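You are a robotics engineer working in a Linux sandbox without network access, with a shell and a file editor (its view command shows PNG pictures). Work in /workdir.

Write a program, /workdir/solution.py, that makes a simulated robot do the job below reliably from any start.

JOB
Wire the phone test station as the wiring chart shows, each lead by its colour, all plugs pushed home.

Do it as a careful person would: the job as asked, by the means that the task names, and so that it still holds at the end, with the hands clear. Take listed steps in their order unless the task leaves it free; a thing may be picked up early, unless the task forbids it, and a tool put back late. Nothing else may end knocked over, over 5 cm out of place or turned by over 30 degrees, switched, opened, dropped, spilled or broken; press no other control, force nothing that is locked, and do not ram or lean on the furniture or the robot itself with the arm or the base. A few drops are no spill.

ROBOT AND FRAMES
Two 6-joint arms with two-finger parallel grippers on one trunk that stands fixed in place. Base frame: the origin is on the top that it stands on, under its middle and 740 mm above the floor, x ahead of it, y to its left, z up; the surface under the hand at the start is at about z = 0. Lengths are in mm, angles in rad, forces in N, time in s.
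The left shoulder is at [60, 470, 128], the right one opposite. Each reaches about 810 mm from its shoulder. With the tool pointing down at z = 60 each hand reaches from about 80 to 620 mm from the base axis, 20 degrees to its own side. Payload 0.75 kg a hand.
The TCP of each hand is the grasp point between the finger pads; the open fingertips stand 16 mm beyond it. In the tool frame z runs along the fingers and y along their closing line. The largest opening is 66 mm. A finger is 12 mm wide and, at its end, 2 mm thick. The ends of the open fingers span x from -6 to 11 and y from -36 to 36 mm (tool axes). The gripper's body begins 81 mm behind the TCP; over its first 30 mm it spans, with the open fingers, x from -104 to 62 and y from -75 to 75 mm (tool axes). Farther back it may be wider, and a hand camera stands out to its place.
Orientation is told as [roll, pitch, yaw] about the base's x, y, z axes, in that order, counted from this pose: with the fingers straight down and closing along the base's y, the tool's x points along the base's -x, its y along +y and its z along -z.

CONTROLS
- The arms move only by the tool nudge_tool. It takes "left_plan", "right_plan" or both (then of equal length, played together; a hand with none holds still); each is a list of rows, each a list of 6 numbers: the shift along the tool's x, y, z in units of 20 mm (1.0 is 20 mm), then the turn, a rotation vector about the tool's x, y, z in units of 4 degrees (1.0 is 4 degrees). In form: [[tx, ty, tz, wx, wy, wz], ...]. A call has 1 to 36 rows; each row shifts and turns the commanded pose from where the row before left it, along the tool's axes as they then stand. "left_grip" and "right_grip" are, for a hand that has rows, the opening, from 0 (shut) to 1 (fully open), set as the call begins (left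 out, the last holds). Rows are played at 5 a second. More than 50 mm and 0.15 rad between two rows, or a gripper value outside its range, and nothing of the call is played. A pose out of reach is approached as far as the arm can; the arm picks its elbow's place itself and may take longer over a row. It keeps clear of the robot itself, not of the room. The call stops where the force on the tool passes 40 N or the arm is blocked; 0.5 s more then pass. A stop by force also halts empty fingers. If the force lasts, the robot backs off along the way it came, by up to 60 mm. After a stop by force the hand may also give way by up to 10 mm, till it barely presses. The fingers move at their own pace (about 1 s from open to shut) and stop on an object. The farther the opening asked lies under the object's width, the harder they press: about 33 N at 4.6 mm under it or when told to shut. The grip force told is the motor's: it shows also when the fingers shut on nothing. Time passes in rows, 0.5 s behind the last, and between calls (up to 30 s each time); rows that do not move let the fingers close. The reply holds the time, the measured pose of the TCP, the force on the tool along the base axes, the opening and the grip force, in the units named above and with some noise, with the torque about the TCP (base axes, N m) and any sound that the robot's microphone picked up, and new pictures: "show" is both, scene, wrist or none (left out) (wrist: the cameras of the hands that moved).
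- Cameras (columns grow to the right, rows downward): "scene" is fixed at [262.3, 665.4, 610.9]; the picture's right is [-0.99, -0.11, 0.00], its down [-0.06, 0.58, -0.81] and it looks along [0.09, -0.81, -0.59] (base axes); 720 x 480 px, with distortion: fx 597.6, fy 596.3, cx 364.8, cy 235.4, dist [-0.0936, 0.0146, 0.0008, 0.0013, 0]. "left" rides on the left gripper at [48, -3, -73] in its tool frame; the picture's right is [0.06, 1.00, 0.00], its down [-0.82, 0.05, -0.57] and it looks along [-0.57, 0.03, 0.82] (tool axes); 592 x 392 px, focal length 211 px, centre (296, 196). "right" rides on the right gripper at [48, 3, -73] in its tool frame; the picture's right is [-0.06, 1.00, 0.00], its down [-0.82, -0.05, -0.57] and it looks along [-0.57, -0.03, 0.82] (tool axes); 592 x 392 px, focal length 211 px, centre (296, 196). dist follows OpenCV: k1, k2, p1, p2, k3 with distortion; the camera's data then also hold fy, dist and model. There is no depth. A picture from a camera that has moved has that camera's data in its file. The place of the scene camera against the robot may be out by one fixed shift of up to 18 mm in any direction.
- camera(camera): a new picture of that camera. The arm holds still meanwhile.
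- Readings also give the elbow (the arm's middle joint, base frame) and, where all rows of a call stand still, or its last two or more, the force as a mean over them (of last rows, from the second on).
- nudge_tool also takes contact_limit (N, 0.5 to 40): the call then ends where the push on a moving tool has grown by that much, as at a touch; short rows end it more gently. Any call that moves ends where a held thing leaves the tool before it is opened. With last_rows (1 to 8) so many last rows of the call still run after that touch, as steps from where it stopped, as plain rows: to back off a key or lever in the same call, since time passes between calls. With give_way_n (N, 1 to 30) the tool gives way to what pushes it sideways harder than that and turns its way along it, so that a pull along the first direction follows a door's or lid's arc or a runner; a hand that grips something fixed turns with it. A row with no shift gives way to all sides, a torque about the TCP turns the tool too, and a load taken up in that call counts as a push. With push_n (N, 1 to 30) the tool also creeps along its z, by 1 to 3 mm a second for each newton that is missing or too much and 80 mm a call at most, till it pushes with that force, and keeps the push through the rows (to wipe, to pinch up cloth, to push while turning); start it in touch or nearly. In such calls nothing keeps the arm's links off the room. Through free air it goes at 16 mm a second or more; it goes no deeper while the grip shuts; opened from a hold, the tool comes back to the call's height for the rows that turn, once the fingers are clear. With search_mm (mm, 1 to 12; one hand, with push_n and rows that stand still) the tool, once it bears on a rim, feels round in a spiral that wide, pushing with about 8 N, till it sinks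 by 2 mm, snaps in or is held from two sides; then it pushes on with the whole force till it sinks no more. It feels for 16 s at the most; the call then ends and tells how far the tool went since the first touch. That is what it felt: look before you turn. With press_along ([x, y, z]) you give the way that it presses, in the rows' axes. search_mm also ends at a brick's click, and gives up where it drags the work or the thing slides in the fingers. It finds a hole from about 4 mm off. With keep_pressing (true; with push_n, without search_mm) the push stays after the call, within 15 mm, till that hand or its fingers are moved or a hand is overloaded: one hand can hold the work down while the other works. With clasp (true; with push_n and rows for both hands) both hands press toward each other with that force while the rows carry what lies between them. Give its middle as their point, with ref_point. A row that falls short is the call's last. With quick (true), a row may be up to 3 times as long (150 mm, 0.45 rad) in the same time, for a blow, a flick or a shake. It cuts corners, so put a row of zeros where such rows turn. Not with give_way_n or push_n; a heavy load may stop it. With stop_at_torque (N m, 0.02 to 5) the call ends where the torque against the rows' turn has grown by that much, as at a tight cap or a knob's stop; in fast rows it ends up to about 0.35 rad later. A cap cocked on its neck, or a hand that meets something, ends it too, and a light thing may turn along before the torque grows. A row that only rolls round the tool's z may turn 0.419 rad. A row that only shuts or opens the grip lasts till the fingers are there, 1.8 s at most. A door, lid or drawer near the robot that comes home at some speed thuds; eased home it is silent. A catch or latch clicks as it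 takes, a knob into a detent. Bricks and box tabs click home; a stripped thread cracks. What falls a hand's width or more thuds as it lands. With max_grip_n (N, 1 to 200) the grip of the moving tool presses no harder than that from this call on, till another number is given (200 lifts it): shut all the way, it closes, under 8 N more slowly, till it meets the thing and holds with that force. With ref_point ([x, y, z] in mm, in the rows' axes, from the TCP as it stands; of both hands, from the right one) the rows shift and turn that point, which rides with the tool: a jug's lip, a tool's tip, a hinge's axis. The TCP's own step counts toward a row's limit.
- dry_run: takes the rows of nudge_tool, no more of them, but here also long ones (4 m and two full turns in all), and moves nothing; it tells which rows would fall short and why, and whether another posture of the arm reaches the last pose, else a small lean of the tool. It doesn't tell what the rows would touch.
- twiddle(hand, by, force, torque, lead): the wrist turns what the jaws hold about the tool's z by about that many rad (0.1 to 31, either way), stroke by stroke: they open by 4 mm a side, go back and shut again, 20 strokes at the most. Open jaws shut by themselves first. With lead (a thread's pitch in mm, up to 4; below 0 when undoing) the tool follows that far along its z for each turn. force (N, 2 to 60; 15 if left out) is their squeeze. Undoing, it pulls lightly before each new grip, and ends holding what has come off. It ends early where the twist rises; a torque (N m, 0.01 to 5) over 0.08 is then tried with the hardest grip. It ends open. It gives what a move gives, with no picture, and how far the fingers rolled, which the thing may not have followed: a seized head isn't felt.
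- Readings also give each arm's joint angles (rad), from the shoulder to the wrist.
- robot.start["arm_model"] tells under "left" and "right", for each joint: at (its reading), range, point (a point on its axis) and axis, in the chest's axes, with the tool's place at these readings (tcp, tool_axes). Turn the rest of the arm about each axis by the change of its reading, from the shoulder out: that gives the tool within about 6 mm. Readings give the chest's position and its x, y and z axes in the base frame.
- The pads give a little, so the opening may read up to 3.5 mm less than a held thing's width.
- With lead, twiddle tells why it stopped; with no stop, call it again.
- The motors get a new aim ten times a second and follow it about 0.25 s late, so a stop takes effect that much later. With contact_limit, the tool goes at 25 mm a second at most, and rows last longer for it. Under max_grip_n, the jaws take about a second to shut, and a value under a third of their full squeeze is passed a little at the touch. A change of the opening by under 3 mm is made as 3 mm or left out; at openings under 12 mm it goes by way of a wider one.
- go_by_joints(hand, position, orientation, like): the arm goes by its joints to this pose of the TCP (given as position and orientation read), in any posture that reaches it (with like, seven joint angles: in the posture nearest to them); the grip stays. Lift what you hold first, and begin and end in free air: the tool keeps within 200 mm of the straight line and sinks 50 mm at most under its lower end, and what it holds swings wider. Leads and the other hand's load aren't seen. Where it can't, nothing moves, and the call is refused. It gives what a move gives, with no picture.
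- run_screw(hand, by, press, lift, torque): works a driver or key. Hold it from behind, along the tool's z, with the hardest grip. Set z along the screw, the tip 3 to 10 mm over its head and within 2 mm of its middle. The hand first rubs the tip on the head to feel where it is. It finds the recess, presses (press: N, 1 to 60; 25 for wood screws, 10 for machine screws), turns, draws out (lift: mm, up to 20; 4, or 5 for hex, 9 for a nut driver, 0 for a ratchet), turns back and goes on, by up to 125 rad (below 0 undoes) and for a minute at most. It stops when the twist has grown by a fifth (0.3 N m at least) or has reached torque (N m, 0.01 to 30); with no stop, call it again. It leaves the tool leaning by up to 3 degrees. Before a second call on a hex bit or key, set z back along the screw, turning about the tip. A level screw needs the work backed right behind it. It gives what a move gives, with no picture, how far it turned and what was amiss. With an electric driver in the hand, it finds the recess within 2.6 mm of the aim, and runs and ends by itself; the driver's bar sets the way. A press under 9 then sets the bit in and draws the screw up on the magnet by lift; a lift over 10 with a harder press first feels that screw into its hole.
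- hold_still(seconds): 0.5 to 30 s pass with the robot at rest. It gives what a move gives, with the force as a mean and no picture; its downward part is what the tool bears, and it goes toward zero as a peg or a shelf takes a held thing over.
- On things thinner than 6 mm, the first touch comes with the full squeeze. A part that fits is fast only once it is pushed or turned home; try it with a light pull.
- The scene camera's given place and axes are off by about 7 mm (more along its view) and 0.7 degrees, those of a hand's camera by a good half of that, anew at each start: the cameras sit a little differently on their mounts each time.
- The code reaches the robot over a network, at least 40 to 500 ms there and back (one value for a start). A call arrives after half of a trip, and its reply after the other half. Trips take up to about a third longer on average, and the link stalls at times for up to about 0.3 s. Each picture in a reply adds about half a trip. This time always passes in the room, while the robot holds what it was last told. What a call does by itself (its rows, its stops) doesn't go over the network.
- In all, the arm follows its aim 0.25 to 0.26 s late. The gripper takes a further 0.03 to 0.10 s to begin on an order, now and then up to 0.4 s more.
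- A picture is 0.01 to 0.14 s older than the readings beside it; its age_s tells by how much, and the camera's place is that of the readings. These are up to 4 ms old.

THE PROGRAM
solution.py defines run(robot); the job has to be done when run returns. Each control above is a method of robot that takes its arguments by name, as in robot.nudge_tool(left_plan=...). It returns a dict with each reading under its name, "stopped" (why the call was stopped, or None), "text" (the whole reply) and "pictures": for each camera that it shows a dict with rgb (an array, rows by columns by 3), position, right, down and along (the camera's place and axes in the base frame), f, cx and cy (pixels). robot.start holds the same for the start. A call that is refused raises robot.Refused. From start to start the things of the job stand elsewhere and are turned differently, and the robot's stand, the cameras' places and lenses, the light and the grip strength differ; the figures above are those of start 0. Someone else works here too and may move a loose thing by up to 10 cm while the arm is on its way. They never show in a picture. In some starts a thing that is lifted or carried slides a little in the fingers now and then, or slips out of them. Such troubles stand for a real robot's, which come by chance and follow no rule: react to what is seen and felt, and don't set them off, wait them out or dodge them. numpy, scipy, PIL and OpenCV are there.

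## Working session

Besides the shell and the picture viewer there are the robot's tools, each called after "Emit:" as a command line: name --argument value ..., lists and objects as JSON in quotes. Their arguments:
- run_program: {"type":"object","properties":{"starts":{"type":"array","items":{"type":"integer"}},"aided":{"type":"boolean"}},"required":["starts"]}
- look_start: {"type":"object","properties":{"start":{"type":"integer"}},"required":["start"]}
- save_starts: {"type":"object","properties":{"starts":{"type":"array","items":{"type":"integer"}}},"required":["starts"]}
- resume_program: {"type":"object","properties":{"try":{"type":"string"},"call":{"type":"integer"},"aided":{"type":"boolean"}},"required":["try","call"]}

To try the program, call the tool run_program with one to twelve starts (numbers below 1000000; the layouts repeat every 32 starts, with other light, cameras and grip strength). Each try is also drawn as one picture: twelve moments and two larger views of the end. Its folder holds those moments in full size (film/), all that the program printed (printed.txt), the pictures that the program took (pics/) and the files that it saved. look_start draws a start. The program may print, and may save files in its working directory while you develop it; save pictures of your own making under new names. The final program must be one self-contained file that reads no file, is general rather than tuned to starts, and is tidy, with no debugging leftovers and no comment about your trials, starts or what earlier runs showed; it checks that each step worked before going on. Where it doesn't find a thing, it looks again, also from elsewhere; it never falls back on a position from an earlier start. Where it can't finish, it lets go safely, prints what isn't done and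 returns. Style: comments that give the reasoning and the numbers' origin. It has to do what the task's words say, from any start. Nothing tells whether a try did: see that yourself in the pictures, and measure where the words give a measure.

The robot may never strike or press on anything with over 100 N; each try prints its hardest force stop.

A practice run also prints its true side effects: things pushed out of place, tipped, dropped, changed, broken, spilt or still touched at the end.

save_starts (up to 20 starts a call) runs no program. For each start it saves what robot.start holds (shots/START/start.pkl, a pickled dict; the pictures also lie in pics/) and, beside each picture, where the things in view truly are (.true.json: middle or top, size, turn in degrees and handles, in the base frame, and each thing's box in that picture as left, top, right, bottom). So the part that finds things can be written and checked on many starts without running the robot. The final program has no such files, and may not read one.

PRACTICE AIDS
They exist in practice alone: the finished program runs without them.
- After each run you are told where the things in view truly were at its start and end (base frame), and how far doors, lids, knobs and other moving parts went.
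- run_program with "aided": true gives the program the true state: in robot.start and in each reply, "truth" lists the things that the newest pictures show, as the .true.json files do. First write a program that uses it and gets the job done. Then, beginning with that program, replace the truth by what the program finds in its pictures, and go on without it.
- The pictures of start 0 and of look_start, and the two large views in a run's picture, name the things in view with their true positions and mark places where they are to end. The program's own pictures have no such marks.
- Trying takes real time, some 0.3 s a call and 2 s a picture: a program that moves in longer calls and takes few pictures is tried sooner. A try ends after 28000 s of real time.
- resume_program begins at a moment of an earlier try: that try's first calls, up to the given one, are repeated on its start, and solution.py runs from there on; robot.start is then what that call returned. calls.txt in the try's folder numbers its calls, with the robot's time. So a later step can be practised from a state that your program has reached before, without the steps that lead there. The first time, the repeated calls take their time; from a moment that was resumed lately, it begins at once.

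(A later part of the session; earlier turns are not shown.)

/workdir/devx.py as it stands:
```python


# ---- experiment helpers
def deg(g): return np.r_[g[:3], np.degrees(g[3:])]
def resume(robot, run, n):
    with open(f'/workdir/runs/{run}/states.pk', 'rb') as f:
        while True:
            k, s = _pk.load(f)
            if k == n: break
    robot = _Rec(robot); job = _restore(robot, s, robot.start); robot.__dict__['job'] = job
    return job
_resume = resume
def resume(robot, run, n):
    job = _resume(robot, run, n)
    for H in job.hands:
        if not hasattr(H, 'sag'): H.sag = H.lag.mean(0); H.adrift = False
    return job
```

```bash
cd /workdir && wc -l src/*.py dev.py devx.py && cat src/a_arm.py
```

```text
  192 src/a_arm.py
  180 src/b_shapes.py
   87 src/c_hand.py
  149 src/d_world.py
  273 src/e_plugs.py
   55 src/f_sockets.py
  143 src/g_rig.py
  454 src/h_job.py
    4 src/z_main.py
   62 dev.py
   17 devx.py
 1616 total
import copy

import cv2
import numpy as np
from scipy.spatial.transform import Rotation

# ---------------------------------------------------------------- geometry

FINGERS_DOWN = np.diag([-1.0, 1.0, -1.0])   # the tool's axes at orientation [0, 0, 0]


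def turn(vector):
    return cv2.Rodrigues(np.asarray(vector, float))[0]


def turn_vector(matrix):
    return Rotation.from_matrix(matrix).as_rotvec()


def about_z(angle):
    return turn([0, 0, angle])


def tool_axes(heading, lean):
    """Fingers that close level, across `heading`, and point `lean` rad ahead of straight down."""
    return about_z(heading) @ turn([0, -lean, 0]) @ FINGERS_DOWN


def frame(axes, origin):
    pose = np.eye(4)
    pose[:3, :3], pose[:3, 3] = axes, origin
    return pose


def invert(pose):
    return frame(pose[:3, :3].T, -pose[:3, :3].T @ pose[:3, 3])


def apply(pose, points):
    return np.asarray(points, float) @ pose[:3, :3].T + pose[:3, 3]


def shifted(pose, shift):
    return frame(pose[:3, :3], pose[:3, 3] + shift)


def along(distance):
    return shifted(np.eye(4), (distance, 0, 0))


def lattice(*ranges):
    """All points whose coordinates come from these ranges, as a list."""
    return np.stack(np.meshgrid(*ranges, indexing="ij"), -1).reshape(-1, len(ranges)).astype(float)


def gap(a, b):
    """Shift and turn, in base axes, that take pose a to pose b."""
    return np.r_[b[:3, 3] - a[:3, 3], turn_vector(b[:3, :3] @ a[:3, :3].T)]


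def moved(pose, step):
    return frame(turn(step[3:]) @ pose[:3, :3], pose[:3, 3] + step[:3])


# ---------------------------------------------------------------- arms

class Arm:
    """One arm, moved in the frame of its own readings.

    Each joint is a soft spring with dry friction: it sags, and stops a nearly fixed angle short
    of its aim. So every aim is put that far beyond the goal, joint by joint, and the sag is
    learnt from where the joints come to rest.
    """

    JOINTS = [0, 1, 3, 4, 5, 6]     # the third of the seven listed joints is fixed
    FRICTION = np.array([4.5, 9.0, 7.5, 2.5, 2.0, 3.5]) / 1000      # half the dead band measured at each joint
    STIFFNESS = np.array([75, 250, 200, 50, 100, 25])               # N m per rad, from pushes on a device

    def __init__(self, robot, side):
        self.robot, self.side = robot, side
        model = robot.start["arm_model"][side]
        chest = np.array(robot.start["chest position"])
        self.q0 = np.array(model["at"])[self.JOINTS]
        self.limits = np.array(model["range"])[self.JOINTS]
        self.points = np.array(model["point"])[self.JOINTS] + chest
        self.axes = np.array(model["axis"])[self.JOINTS]
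        self.axes /= np.linalg.norm(self.axes, axis=1)[:, None]
        self.tool0 = frame(Rotation.from_matrix(np.transpose(model["tool_axes"])).as_matrix(),
                           np.array(model["tcp"]) + chest)
        self.sag = np.zeros(6)
        self.heard = ""
        self.read(robot.start)
        self.aim = self.pose

    def read(self, reply):
        self.reply = reply
        axes = Rotation.from_euler("xyz", reply[self.side + "_orientation"]).as_matrix()
        self.pose = frame(axes @ FINGERS_DOWN, reply[self.side + "_position"])
        # The pose is told more finely than the joint angles, so these are worked out from it.
        told = np.array(reply[self.side + "_joint angles"])[self.JOINTS]
        self.q = self.inverse(self.pose, told)
        if self.q is None:
            self.q = told
        self.opening = reply[self.side + "_gripper_width"]
        self.heard += str(reply.get("heard", ""))

    def forward(self, q):
        """The tool's pose and its Jacobian (shift, turn) at joint angles q."""
        link = np.eye(4)
        axes, points = np.empty((6, 3)), np.empty((6, 3))
        for j in range(6):
            axes[j], points[j] = link[:3, :3] @ self.axes[j], apply(link, self.points[j])
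            spin = turn(self.axes[j] * (q[j] - self.q0[j]))
            link = link @ frame(spin, self.points[j] - spin @ self.points[j])
        tool = link @ self.tool0
        return tool, np.vstack([np.cross(axes, tool[:3, 3] - points).T, axes.T])

    def inverse(self, pose, q):
        """Joint angles near q for this pose, or None where it is out of reach."""
        q = np.array(q, float)
        for _ in range(40):
            tool, jacobian = self.forward(q)
            step = np.linalg.lstsq(jacobian, gap(tool, pose), rcond=None)[0]
            size = np.abs(step).max()
            q += step * min(1.0, 0.3 / max(size, 1e-9))
            if size < 1e-5:
                return q
        return None

    def rows(self, poses):
        """nudge_tool rows that lead the aim through these poses."""
        rows = []
        for pose in poses:
            step = invert(self.aim) @ pose
            shift, spin = step[:3, 3], turn_vector(step[:3, :3])
            parts = int(max(np.linalg.norm(shift) / 49, np.linalg.norm(spin) / 0.147)) + 1
            for k in range(parts):
                rows.append([float(v) for v in np.r_[turn(-spin * k / parts) @ shift / 20,
                                                     np.degrees(spin) / 4] / parts])
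            self.aim = pose
        return rows

    def plan(self, goals, pace):
        """Aims for straight lines through the goals, and the way each joint turns at the end."""
        aims, pose, q, way = [], self.pose, self.q, np.zeros(6)
        for goal in goals:
            step = gap(pose, goal)
            count = int(max(np.linalg.norm(step[:3]) / pace, np.linalg.norm(step[3:]) / 0.1)) + 1
            for k in range(1, count + 1):
                ahead = self.inverse(moved(pose, step * k / count), q)
                way = np.where(np.abs(ahead - q) > 0.0006, np.sign(ahead - q), way)
                q = ahead
                aims.append(self.forward(q + self.sag + way * self.FRICTION)[0])
            pose = goal
        return aims, q, way

    def play(self, aims, grip=None, **options):
        rows = self.rows(aims)
        if grip is not None:
            options[self.side + "_grip"] = min(1.0, grip / 66.0)
        for first in range(0, len(rows), 36):
            last = first + 36 >= len(rows)
            given = options if last else {k: v for k, v in options.items() if k != "show"}
            self.read(self.robot.nudge_tool(**{self.side + "_plan": rows[first:first + 36]}, **given))
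            if self.reply["stopped"]:
                self.aim = self.pose
                break
        return self.reply

    def move(self, *goals, pace=30.0, free=True, **options):
        """Goes through the goals. Where nothing is in the way, the sag is learnt."""
        before = self.q
        aims, goal, way = self.plan(goals, pace)
        self.play(aims + aims[-1:], **options)
        if free and not self.reply["stopped"]:
            short = goal - self.q
            if np.abs(short).max() < 0.05:
                # A joint that hasn't stirred tells something only if it should have.
                telling = ((self.q - before) * way > 0.002) | (short * way > 0)
                self.sag = np.clip(self.sag + 0.7 * short * telling, -0.05, 0.05)
        return self.reply

    def pressing(self, aim, force):
        """`aim`, changed so that the tool pushes with this force (base axes) on what holds it still.
        The joints give so unequally that an aim put straight ahead would push far to one side."""
        torques = self.forward(self.q)[1][:3].T @ force / 1000
        return self.forward(self.inverse(aim, self.q) + torques / self.STIFFNESS)[0]

    def relax(self):
        """Takes the load off the joints, so that the tool stays where it is when it comes free."""
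        step = gap(self.aim, self.forward(self.q + self.sag)[0])
        self.play([moved(self.aim, step * share) for share in (0.25, 0.5, 0.75, 1, 1)])
```

```bash
cd /workdir && cat src/h_job.py
```

```text
# ---------------------------------------------------------------- the job

# The wiring chart: each lead's wide and narrow end.
WIRING = {"yellow": ("computer READER", "battery reader LINK"),
          "blue": ("charger POWER", "meter IN"),
          "red": ("meter OUT", "green phone"),
          "black": ("computer PHONE", "pink phone")}


class Grip:
    """How a hand takes a lead. `place` is where the fingertips meet the bench, in the frame of
    the plug's foot: beside the body, or else beside the cable."""

    def __init__(self, hand, lean, kind, place=None):
        self.hand, self.lean, self.on_body = hand, lean, place is None
        self.place = along(-10) if self.on_body else place
        self.width = kind.width if self.on_body else CABLE
        self.opening = self.width + (12 if self.on_body else 9)

    def pose(self, plug, height=0.0):
        """The tool's pose. The tip's lowest corner is 4 mm behind the middle of its edge."""
        axes = tool_axes(0, self.lean)
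        return plug.foot @ self.place @ frame(axes, (-4, 0, height) - axes @ (TIP_NEAR * [1, 0, 1]))


def trail_places(plug, trail):
    """Frames along the cable that face the plug, in the frame of its foot."""
    points = apply(invert(plug.foot), trail) * [1, 1, 0]
    return [frame(about_z(np.arctan2(*(ahead - behind)[1::-1])), point)
            for ahead, point, behind in zip(points, points[1:], points[2:])]


class Job(Rig):
    def __init__(self, robot):
        super().__init__(robot)
        self.seen = {}          # (colour, kind): the plug as last seen lying on the bench
        self.mirages = []       # things that were taken for plugs, and weren't
        self.home = {}          # socket: the colour of the plug that is in it
        self.held = None        # the plug that the busy hand has, in the tool's frame
        self.chance = np.random.default_rng(0)      # so that a second search looks from other places

    def mouth(self, socket):
        return self.world.station @ socket.place

    # ------------------------------------------------------------ finding a plug

    def remember(self, sight, colour):
        """Notes the loose plugs of this colour, and those of leads that haven't been seen yet."""
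        eye = sight.camera[:3, 3]
        for lead in WIRING:
            seated = [apply(self.mouth(socket), (-12, 0, 0)) for socket in self.home if self.home[socket] == lead]
            if lead != colour and (seated or (lead, WIDE) in self.seen or (lead, NARROW) in self.seen):
                continue
            for plug in sight.find(lead)[::-1]:
                ray = (plug.middle - eye) / np.linalg.norm(plug.middle - eye)
                note("      saw", lead, plug.kind.name, plug.middle[:2].round(), round(np.degrees(plug.heading)), round(plug.merit, 2)) if plug.merit > 0.3 else 0
                if plug.merit > 0.42 and all(np.linalg.norm(np.cross(spot - eye, ray)) > 14 for spot in seated) \
                        and all(other.colour != lead or np.linalg.norm(other.middle - plug.middle) > 12 for other in self.mirages):
                    self.seen[lead, plug.kind] = plug

    def nearer_first(self, spot, favourite=None):
        return sorted(self.hands, key=lambda hand: (hand is not favourite, -spot[1] * hand.sign - 40 * (hand is self.busy)))

    def locate(self, colour, socket, near):
        """Looks down on the plug: where it was last seen, or else all over the bench from `near` outward."""
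        key = colour, socket.kind
        spots = lattice(np.arange(self.world.state[0] - 80, 100, -120), np.arange(-300, 301, 150), [0])
        spots = sorted(spots + np.r_[self.chance.uniform(-30, 30, 2), 0], key=lambda spot: np.linalg.norm((spot - near) * [1.5, 1, 0]))
        spots.insert(0, near)
        for _ in range(len(spots) + 6):
            hint = self.seen.pop(key, None)
            if hint is None and not spots:
                break
            spot = spots.pop(0) if hint is None else hint.middle
            grip = hint and self.direct_grip(hint, socket)
            sight = self.look_down(spot, self.nearer_first(spot, grip and grip.hand))
            if sight:
                note("   look", self.robot.n, self.busy.side, spot[:2].round(), self.world.fit)
                self.remember(sight, colour)
                if key in self.seen and np.linalg.norm((self.seen[key].middle - spot) * [0.6, 1, 0]) < 35:
                    return sight, self.seen.pop(key)
        return None, None

    # ------------------------------------------------------------ choosing a grip

    def can_hold(self, grip, plug, heights=(0, 55)):
        return self.reaches(grip.hand, grip.opening, *(grip.pose(plug, height) for height in heights))

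    def direct_grip(self, plug, socket):
        """A grip with which one hand can both pick the plug up and push it in. At these leans
        the fingers stay clear of the device's front, and the camera sees the socket."""
        seated = plug.at(self.mouth(socket))
        for hand in sorted(self.hands, key=lambda hand: -seated.middle[1] * hand.sign):
            for lean in (0.5, 0.6, 0.7, 0.38, 0.25):
                grip = Grip(hand, lean, plug.kind)
                if self.can_hold(grip, plug) and self.can_hold(grip, seated, (0, 40)):
                    return grip
        return None

    def crossed(self, sight, clutter, place, back, front, half):
        """About how many mm2 of other cables lie on or hang over a rectangle of the bench.
        Plugged leads sag from the sockets' height to the bench within some 150 mm."""
        top = np.interp(self.world.state[0] - place[0, 3], (50, 170), (42, 10))
        spots = lattice(np.arange(back, front + 0.1), np.arange(-half, half + 0.1), np.arange(2, top, 4))
        return np.mean(sight.read(clutter, apply(place, spots))) * (front - back) * 2 * half

    def shifting_grip(self, sight, clutter, plug, trail, socket, shun):
        """The grip on body or cable that other cables hinder least. `shun` are places that failed."""
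        options = []
        for place in [None] + trail_places(plug, trail)[1:]:
            grip = Grip(None, 0, plug.kind, place)
            spot = plug.foot @ grip.place
            cost = self.crossed(sight, clutter, spot, -8, 9, grip.opening / 2 + 1.5) \
                + 0.2 * self.crossed(sight, clutter, spot, -14, 14, grip.opening / 2 + 7) \
                + 0.1 * np.linalg.norm(grip.place[:2, 3]) + 60 * sum(np.linalg.norm(spot[:2, 3] - old) < 14 for old in shun)
            options.append((cost, place))
        hands = sorted(self.hands, key=lambda hand: -(plug.middle[1] + self.mouth(socket)[1, 3] / 2) * hand.sign)
        for cost, place in sorted(options, key=lambda option: option[0]):
            for hand in hands:
                for lean in (0.3, 0.1, 0.5, -0.1) if place is None else (0.05, 0.25, -0.15, 0.45):
                    grip = Grip(hand, lean, plug.kind, place)
                    if self.can_hold(grip, plug):
                        note("   shift grip", hand.side, lean, grip.place[:2, 3].round(), round(cost, 1), len(trail))
                        return grip
        raise Setback("no hand can take the lead where it lies")

    def free_spot(self, sight, grip, plug, socket):
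        """Where to lay the plug down, clear of cables, so that it can be taken to its socket."""
        mouth = self.mouth(socket)[:3, 3]
        spots = lattice(mouth[0] - np.arange(55, 260, 15), np.arange(-390, 391, 15), (0, -0.4, 0.4, -0.8, 0.8))
        for other, colour in self.home.items():
            if colour == plug.colour:
                # The cable is 380 mm long, and needs some of that to bend.
                spots = spots[np.linalg.norm(spots[:, :2] - self.mouth(other)[:2, 3], axis=1) < 250]
        costs = (np.linalg.norm(spots[:, :2] - plug.pose[:2, 3], axis=1) + 50 * np.abs(spots[:, 2])
                 + np.linalg.norm(spots[:, :2] - (mouth - 110 * X)[:2], axis=1)) / 2
        places = [plug.at(frame(about_z(heading), (x, y, plug.kind.height / 2))) for x, y, heading in spots]

        def best(costs):
            stopgap = None
            for k in np.argsort(costs):
                if self.can_hold(grip, places[k]):
                    # The plug won't come to rest quite where it is put.
                    if all(self.direct_grip(places[k].at(shifted(places[k].pose, Y * aside)), socket) for aside in (-15, 15)):
                        return places[k]
                    stopgap = stopgap or places[k]
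            if stopgap is None:
                raise Setback("there is no room to lay the plug down")
            return stopgap

        spot = best(costs)
        if np.linalg.norm(spot.middle - plug.middle) > 60:
            sight = self.look_down(spot.middle, [grip.hand]) or sight
        area = lattice(np.arange(-54, 22, 3), np.arange(-33, 34, 3), [5])
        weights = np.minimum(1, np.exp((14 - np.hypot(area[:, 1], np.maximum(np.abs(area[:, 0] + 12) - 14, 0))) / 8))
        points = np.array([apply(place.pose, area * [1, 1, 0]) for place in places])
        doubt = np.where(np.linalg.norm(points - sight.camera[:3, 3], axis=-1) < 290,
                         0.15 * (1 - sight.read(sight.bench, points)), 0.15)
        return best(costs + 10 * (sight.read(sight.clutter(), points) + doubt) @ weights)

    # ------------------------------------------------------------ picking up and laying down

    def take(self, grip, plug):
        """Shuts the fingers on a lead that lies on the bench or hangs in a socket."""
        hand = grip.hand
        self.travel(hand, grip.pose(plug, 55), pace=40, grip=66, show="wrist")
        sight = self.look(hand)
        before = plug  # DEV
        plug = sight.track(plug, 14, 0.3)
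        note("   hover", self.robot.n, round(plug.merit, 2), gap(before.pose, plug.pose) * [1, 1, 1, 57, 57, 57], self.world.fit)
        if plug.merit < 0.3:
            raise Setback("the plug isn't where it was")
        if not grip.on_body:
            places = trail_places(plug, sight.trail(plug)) + [shifted(grip.place, 8 * Z)]
            nearest = min(places, key=lambda place: np.linalg.norm(place[:3, 3] - grip.place[:3, 3]))
            grip.place = frame(grip.place[:3, :3], nearest[:3, 3] * [1, 1, 0])

        # The fingers go down shut and open low, which pushes aside the cables that hang nearby.
        self.go(hand, *[grip.pose(plug, 52)] * 4, grip=2)
        self.go(hand, grip.pose(plug, 17 if grip.on_body else 10), pace=12)
        hand.play([hand.aim] * 3, grip=grip.opening, show="wrist" if grip.on_body else "none")
        if grip.on_body:
            before = plug  # DEV
            plug = self.look(hand).track(plug, 6, 1.0)
            note("   close", self.robot.n, round(plug.merit, 2), gap(before.pose, plug.pose) * [1, 1, 1, 57, 57, 57])
            if plug.merit < 0.25:
                raise Setback("the plug isn't between the fingers")
        self.settle(hand, grip.pose(plug, 12 if grip.on_body else 7), 2.0, pace=12)

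        # The fingertips are set on the bench, so that they reach as far down the sides as they can.
        goal, lying = grip.pose(plug), plug.foot[2, 3] < 20
        self.go(hand, grip.pose(plug, -2.5 if lying else -0.5), pace=6, free=False)
        high = self.world.tool(hand)[2, 3] - goal[2, 3]
        note("   down", gap(goal, self.world.tool(hand))[:3])
        if high > 1.0:
            hand.play([shifted(hand.aim, -Z * min(high + 1, 5))] * 2)
        hand.play([hand.aim] * 5, grip=0)
        note("   shut", self.robot.n, hand.opening, gap(goal, self.world.tool(hand))[:3])
        if grip.on_body and hand.opening < 1:
            self.mirages.append(plug)
        self.check_grip(grip)
        level = plug.foot @ shifted(np.eye(4), Z * plug.kind.height / 2)
        beyond = (invert(level) @ self.world.tool(hand) - invert(level) @ goal)[0, 3]
        self.held = plug.at(invert(goal) @ level @ along(-beyond))

    def lift(self, grip, pull):
        """Draws what is held back by `pull`, from under other cables, and lifts it."""
        hand = grip.hand
        here = self.world.tool(hand)
        back = -about_z(heading_of(here))[:, 0]
        while pull > 8 and not self.reaches(hand, 0, shifted(here, pull * back + 10 * Z)):
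            pull *= 0.8
        self.go(hand, shifted(here, 4 * Z), shifted(here, pull * back + 12 * Z), shifted(here, pull * back + 55 * Z),
                pace=15, show="wrist" if grip.on_body else "none")
        self.check_grip(grip)
        if grip.on_body:
            self.check_free(grip)

    def pull_for(self, sight, clutter, grip, plug):
        """How far to draw a lead back before lifting it: till the nose is out from under other
        cables, but not so far that the fingers drag a plugged lead along and pull it out."""
        kind, spot = plug.kind, plug.foot @ grip.place
        if grip.on_body and self.crossed(sight, clutter, plug.foot, -8, kind.nose, kind.width / 2) < 5:
            return 6
        wanted = np.linalg.norm(grip.place[:2, 3]) + kind.nose + 6
        for pull in np.arange(24, wanted, 6):
            if self.crossed(sight, clutter, spot, 6 - pull, 12 - pull, grip.width / 2 + 6) > 6:
                return pull
        return wanted

    def check_grip(self, grip):
        """The opening tells a plug from its cable, and from a plug with another cable beside it.
        The pads give by up to 3.5 mm."""
        if not max(grip.width - 3.8, 0.8) < grip.hand.opening < grip.width + 0.6:
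            raise Setback(f"the fingers are {grip.hand.opening} mm apart on a thing {grip.width} mm wide")

    def check_free(self, grip):
        """A cable that has come up between the fingers lies on the plug's top."""
        sight, kind = Sight(self.view(grip.hand), self.world.camera(grip.hand), {}), self.held.kind
        top = lattice(np.arange(2 - kind.length, -1), np.arange(1.5, kind.width - 1) - kind.width / 2, [kind.height / 2])
        top = apply(self.world.tool(grip.hand) @ self.held.pose, top)
        top = top[sight.view.sees(sight.pixels(top))]
        share = np.mean(sight.read(np.float32(sight.foreign(self.held.colour)), top)) if len(top) else 0.0
        note("   free", self.robot.n, len(top), round(share, 2))
        if share > 0.2:
            raise Setback("another cable lies on the plug")

    def let_go(self, hand):
        self.held = None
        hand.play([hand.aim] * 3, grip=min(hand.opening + 12, 66))
        here = self.world.tool(hand)
        self.go(hand, shifted(here, 45 * Z - 10 * here[:3, 2]), pace=15)

    def lay_down(self, hand, spot):
        goal = spot.pose @ invert(self.held.pose)
        self.travel(hand, shifted(goal, 15 * Z), 85)
        self.go(hand, shifted(goal, Z), pace=7, free=False)
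        self.let_go(hand)
        self.seen[spot.colour, spot.kind] = spot

    def recover(self):
        """Lays down what is held, a little way from the station, and lifts the open hand."""
        hand = self.busy
        try:
            if self.held and hand.opening > 0.8:
                here = self.world.tool(hand)
                plug = self.held.at(here @ self.held.pose)
                lowest = min(plug.foot[2, 3], apply(here, TIP_NEAR)[2])
                here = shifted(here, -X * np.clip(plug.pose[0, 3] + 55 - self.world.state[0], 0, 55))
                self.go(hand, here, shifted(here, Z * (1 - lowest)), pace=12, free=False)
        except Setback:
            pass
        self.held = None
        try:
            if self.world.tool(hand)[2, 3] < 75 or hand.opening < 20:
                self.let_go(hand)
        except Setback:
            hand.play([shifted(hand.aim, 40 * Z)] * 2)

    # ------------------------------------------------------------ plugging in

    def before(self, mouth, distance):
        """The tool's pose with the held plug's nose this far before a mouth."""
        return mouth @ along(-self.held.kind.nose - distance) @ invert(self.held.pose)

    def tip(self, mouth):
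        """Where the held plug's nose is, in a mouth's frame."""
        return apply(invert(mouth) @ self.world.tool(self.busy) @ self.held.pose, (self.held.kind.nose, 0, 0))

    def size_up(self, grip, socket):
        """Sees how the plug sits in the fingers, with the pale bench behind it, and then finds the socket."""
        hand, mouth = grip.hand, self.mouth(socket)[:3, 3]
        poses = [frame(tool_axes(0, lean), (mouth[0] - back, mouth[1], 60))
                 for lean, back in ((0.1, 100), (0.25, 115), (0.1, 80), (0.4, 120), (0.4, 80))]
        pose = next((pose for pose in poses if self.reaches(hand, 0, pose)), self.before(self.mouth(socket), 50))
        self.travel(hand, pose, 60 if abs(self.world.tool(hand)[1, 3] - mouth[1]) < 30 else 90, show="wrist")
        self.check_grip(grip)
        tool = self.world.tool(hand)
        sight = Sight(hand.view(1), self.world.camera(hand), self.world.devices())
        plug = sight.between_pads(self.held.at(tool @ self.held.pose))
        note("   held", self.robot.n, round(plug.merit, 2), gap(np.eye(4), invert(tool @ self.held.pose) @ plug.pose) * [1, 1, 1, 57, 57, 57], "rough", round(sight.rough.merit), gap(np.eye(4), invert(tool @ self.held.pose) @ sight.rough.pose)[[0, 2, 4]] * [1, 1, 57])
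        self.held = plug.at(invert(tool) @ plug.pose)
        if not self.reaches(hand, grip.width, self.before(self.mouth(socket), -socket.kind.nose)):
            raise Setback("the plug sits too askew in the fingers")

        for distance in (40, 18):
            self.go(hand, self.before(self.mouth(socket), distance), pace=12, show="wrist")
            sight = self.look(hand)
            found = socket.find(sight.view, sight.camera, self.mouth(socket))
            note("   socket", self.robot.n, round(socket.score, 2), self.world.fit, None if found is None else gap(self.mouth(socket), found)[:3])
            if found is not None:
                socket.place = invert(self.world.station) @ found

    def line_up(self, grip, mouth):
        """Brings the nose before the mouth. The last stretch is always gone forward, as friction
        makes any small move in which a joint turns back go wrong by a millimetre or two."""
        for _ in range(5):
            self.go(grip.hand, self.before(mouth, 12), self.before(mouth, 3), pace=4)
            note("      nose", self.tip(mouth))
            if np.hypot(*self.tip(mouth)[1:]) < 0.8:
                break
        self.check_grip(grip)
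        return np.hypot(*self.tip(mouth)[1:]) < 2

    def press(self, hand, mouth):
        """Pushes the plug in, ever harder while the mouth holds its nose from the sides. Tells
        whether it has snapped home; if not, the hand draws back."""
        inward, nose, hand.heard = mouth[:3, 0], self.held.kind.nose, ""
        first = self.tip(mouth)
        touch = shifted(hand.aim, inward * max(0, -0.5 - first[0]))
        hand.play([touch] * 2 + [hand.pressing(touch, inward * force) for force in (1, 2, 3, 4, 5, 6, 6)])
        loaded = self.tip(mouth)
        note("      load", self.robot.n, loaded, hand.reply[hand.side + "_contact_force"], hand.reply["stopped"])
        # Pushed round in a circle, a nose that has missed the mouth slides away on the front.
        hand.play([hand.pressing(touch, mouth[:3, :3] @ (6, 3.5 * np.cos(angle), 3.5 * np.sin(angle)))
                   for angle in np.linspace(0, 2 * np.pi, 13)] + [hand.pressing(touch, 6 * inward)] * 2)
        note("      wiggle", self.tip(mouth), hand.reply[hand.side + "_contact_force"], hand.reply["stopped"])
        for force in (9, 13, 17, 21, 25, 29):
            tip = self.tip(mouth)
            if "snap" in hand.heard or hand.reply["stopped"] or tip[0] > nose + 2.5 \
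                    or np.hypot(*tip[1:]) > 3 or np.hypot(*(tip - loaded)[1:]) > 1.7:
                break
            base = shifted(touch, inward * max(0, tip[0] - max(first[0], -0.5)))
            hand.play([hand.pressing(base, inward * (force - less)) for less in (2.5, 1.2, 0, 0)])
            note("      push", force, self.tip(mouth), hand.reply[hand.side + "_contact_force"], hand.heard, hand.reply["stopped"])
        hand.relax()
        note("   press", self.robot.n, hand.heard, self.tip(mouth), hand.reply[hand.side + "_contact_force"])
        if "snap" in hand.heard:
            return True
        for _ in range(2):
            self.go(hand, shifted(self.world.tool(hand), -inward * (14 + max(0, self.tip(mouth)[0]))), pace=6, free=False)
            if self.tip(mouth)[0] < -6:
                return False
        # The socket holds the plug against a pull. How deep it sits is looked at later.
        hand.relax()
        return True

    def insert(self, grip, socket):
        """The mouth takes the nose within a millimetre, so it is tried at spots about that far apart."""
        for asides in (((0, 0), (0, 0), (0, 1.1), (0, -1.1)), ((0, 0), (1, 0), (-1, 0)), ((0, 0), (0, 2), (0, -2))):
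            self.size_up(grip, socket)
            for aside in asides:
                mouth = self.mouth(socket) @ shifted(np.eye(4), (0, *aside))
                note("   peck", aside)
                if self.line_up(grip, mouth) and self.press(grip.hand, mouth):
                    self.home[socket] = self.held.colour
                    return self.let_go(grip.hand)
        raise Setback("the plug doesn't go in")

    def connect(self, colour, socket):
        """Finds the plug, frees it or passes it to the other hand if need be, and pushes it home."""
        near, shun = self.mouth(socket)[:3, 3] - 110 * X, []
        for _ in range(8):
            grip = None
            try:
                sight, plug = self.locate(colour, socket, near)
                if plug is None:
                    return
                near, trail = plug.middle, sight.trail(plug)
                clutter = sight.clutter(plug, trail)
                grip = self.direct_grip(plug, socket)
                note(self.robot.n, colour, socket.name, plug.middle[:2].round(), round(np.degrees(plug.heading)), "merit", round(plug.merit, 2), "crossed", round(self.crossed(sight, clutter, plug.foot, -plug.kind.length - 3, plug.kind.nose, plug.kind.width / 2 + 7)), grip and (grip.hand.side, grip.lean))
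                spot = None
                if not grip or any(np.linalg.norm((plug.foot @ grip.place)[:2, 3] - old) < 14 for old in shun):
                    grip = self.shifting_grip(sight, clutter, plug, trail, socket, shun)
                    spot = self.free_spot(sight, grip, plug, socket)
                    note("   spot", spot.middle[:2].round(), round(np.degrees(spot.heading)))
                pull = self.pull_for(sight, clutter, grip, plug)
                note("   pull", round(pull))
                self.take(grip, plug)
                self.lift(grip, pull)
                if spot is None:
                    return self.insert(grip, socket)
                self.lay_down(grip.hand, spot)
            except Setback as setback:
                note("SETBACK", self.robot.n, setback)
                if grip and self.world.tool(self.busy)[2, 3] < 30 and self.held is None:
                    shun.append((plug.foot @ grip.place)[:2, 3])
                if self.held:
                    near = (self.world.tool(self.busy) @ self.held.pose)[:3, 3]
                self.recover()

    def inspect(self, socket):
        """Looks whether a plug is still home, as work on other leads may have tugged at it.
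        One that stands out is pushed again. Tells whether all was well."""
        seated = Plug(self.home.pop(socket), socket.kind, self.mouth(socket))
        for shift in ((0, 0, 0), (-25, 25, 0), (-25, -25, 0)):
            sight = self.look_down(seated.middle + shift, self.nearer_first(seated.middle))
            plug = sight.in_socket(seated.at(self.mouth(socket)))
            out = -apply(invert(self.mouth(socket)), plug.pose[:3, 3])[0]
            note("inspect", self.robot.n, socket.name, round(plug.merit, 2), round(out, 1), self.world.fit)
            if plug.merit > 0.4 and out < 2:
                self.home[socket] = plug.colour
                return True
        grip = plug.merit > 0.4 and self.direct_grip(plug, socket)
        if grip:
            self.take(grip, plug)
            if self.press(grip.hand, self.mouth(socket)):
                self.home[socket] = plug.colour
                self.let_go(grip.hand)
            else:
                self.insert(grip, socket)
        return False

    def attempt(self, step, *arguments):
        """Runs a step; after a setback the hand is made safe."""
        try:
            return step(*arguments)
        except (Setback, self.robot.Refused) as setback:
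            note("SETBACK", self.robot.n, setback)
            self.recover()
            return False

    def run(self):
        if any(self.attempt(self.survey) for _ in range(2)):
            # The short leads go first, as their loops keep to the ends of the row. Of the long ones,
            # the first is the one that has to change hands, while the bench's middle is still bare.
            # Of a lead's ends, the one with the shorter way goes first, and so drags the other least.
            order = ["yellow", "blue"] + ["black", "red"][::1 if self.world.state[1] < -15 else -1]
            ends = [(colour, SOCKETS[name]) for colour in order for name in WIRING[colour][::-1 if colour == "blue" else 1]]
            for _ in range(4):
                for colour, socket in ends:
                    if socket not in self.home:
                        self.attempt(self.connect, colour, socket)
                if all([socket in self.home and self.attempt(self.inspect, socket) for socket in SOCKETS.values()]):
                    break
        self.attempt(self.call, None)
        for colour, names in WIRING.items():
            for name in names:
                if SOCKETS[name] not in self.home:
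                    print(f"Not done: the {colour} lead isn't plugged into {name}.")
        print("home", len(self.home), "calls", self.robot.n)  # DEV
```

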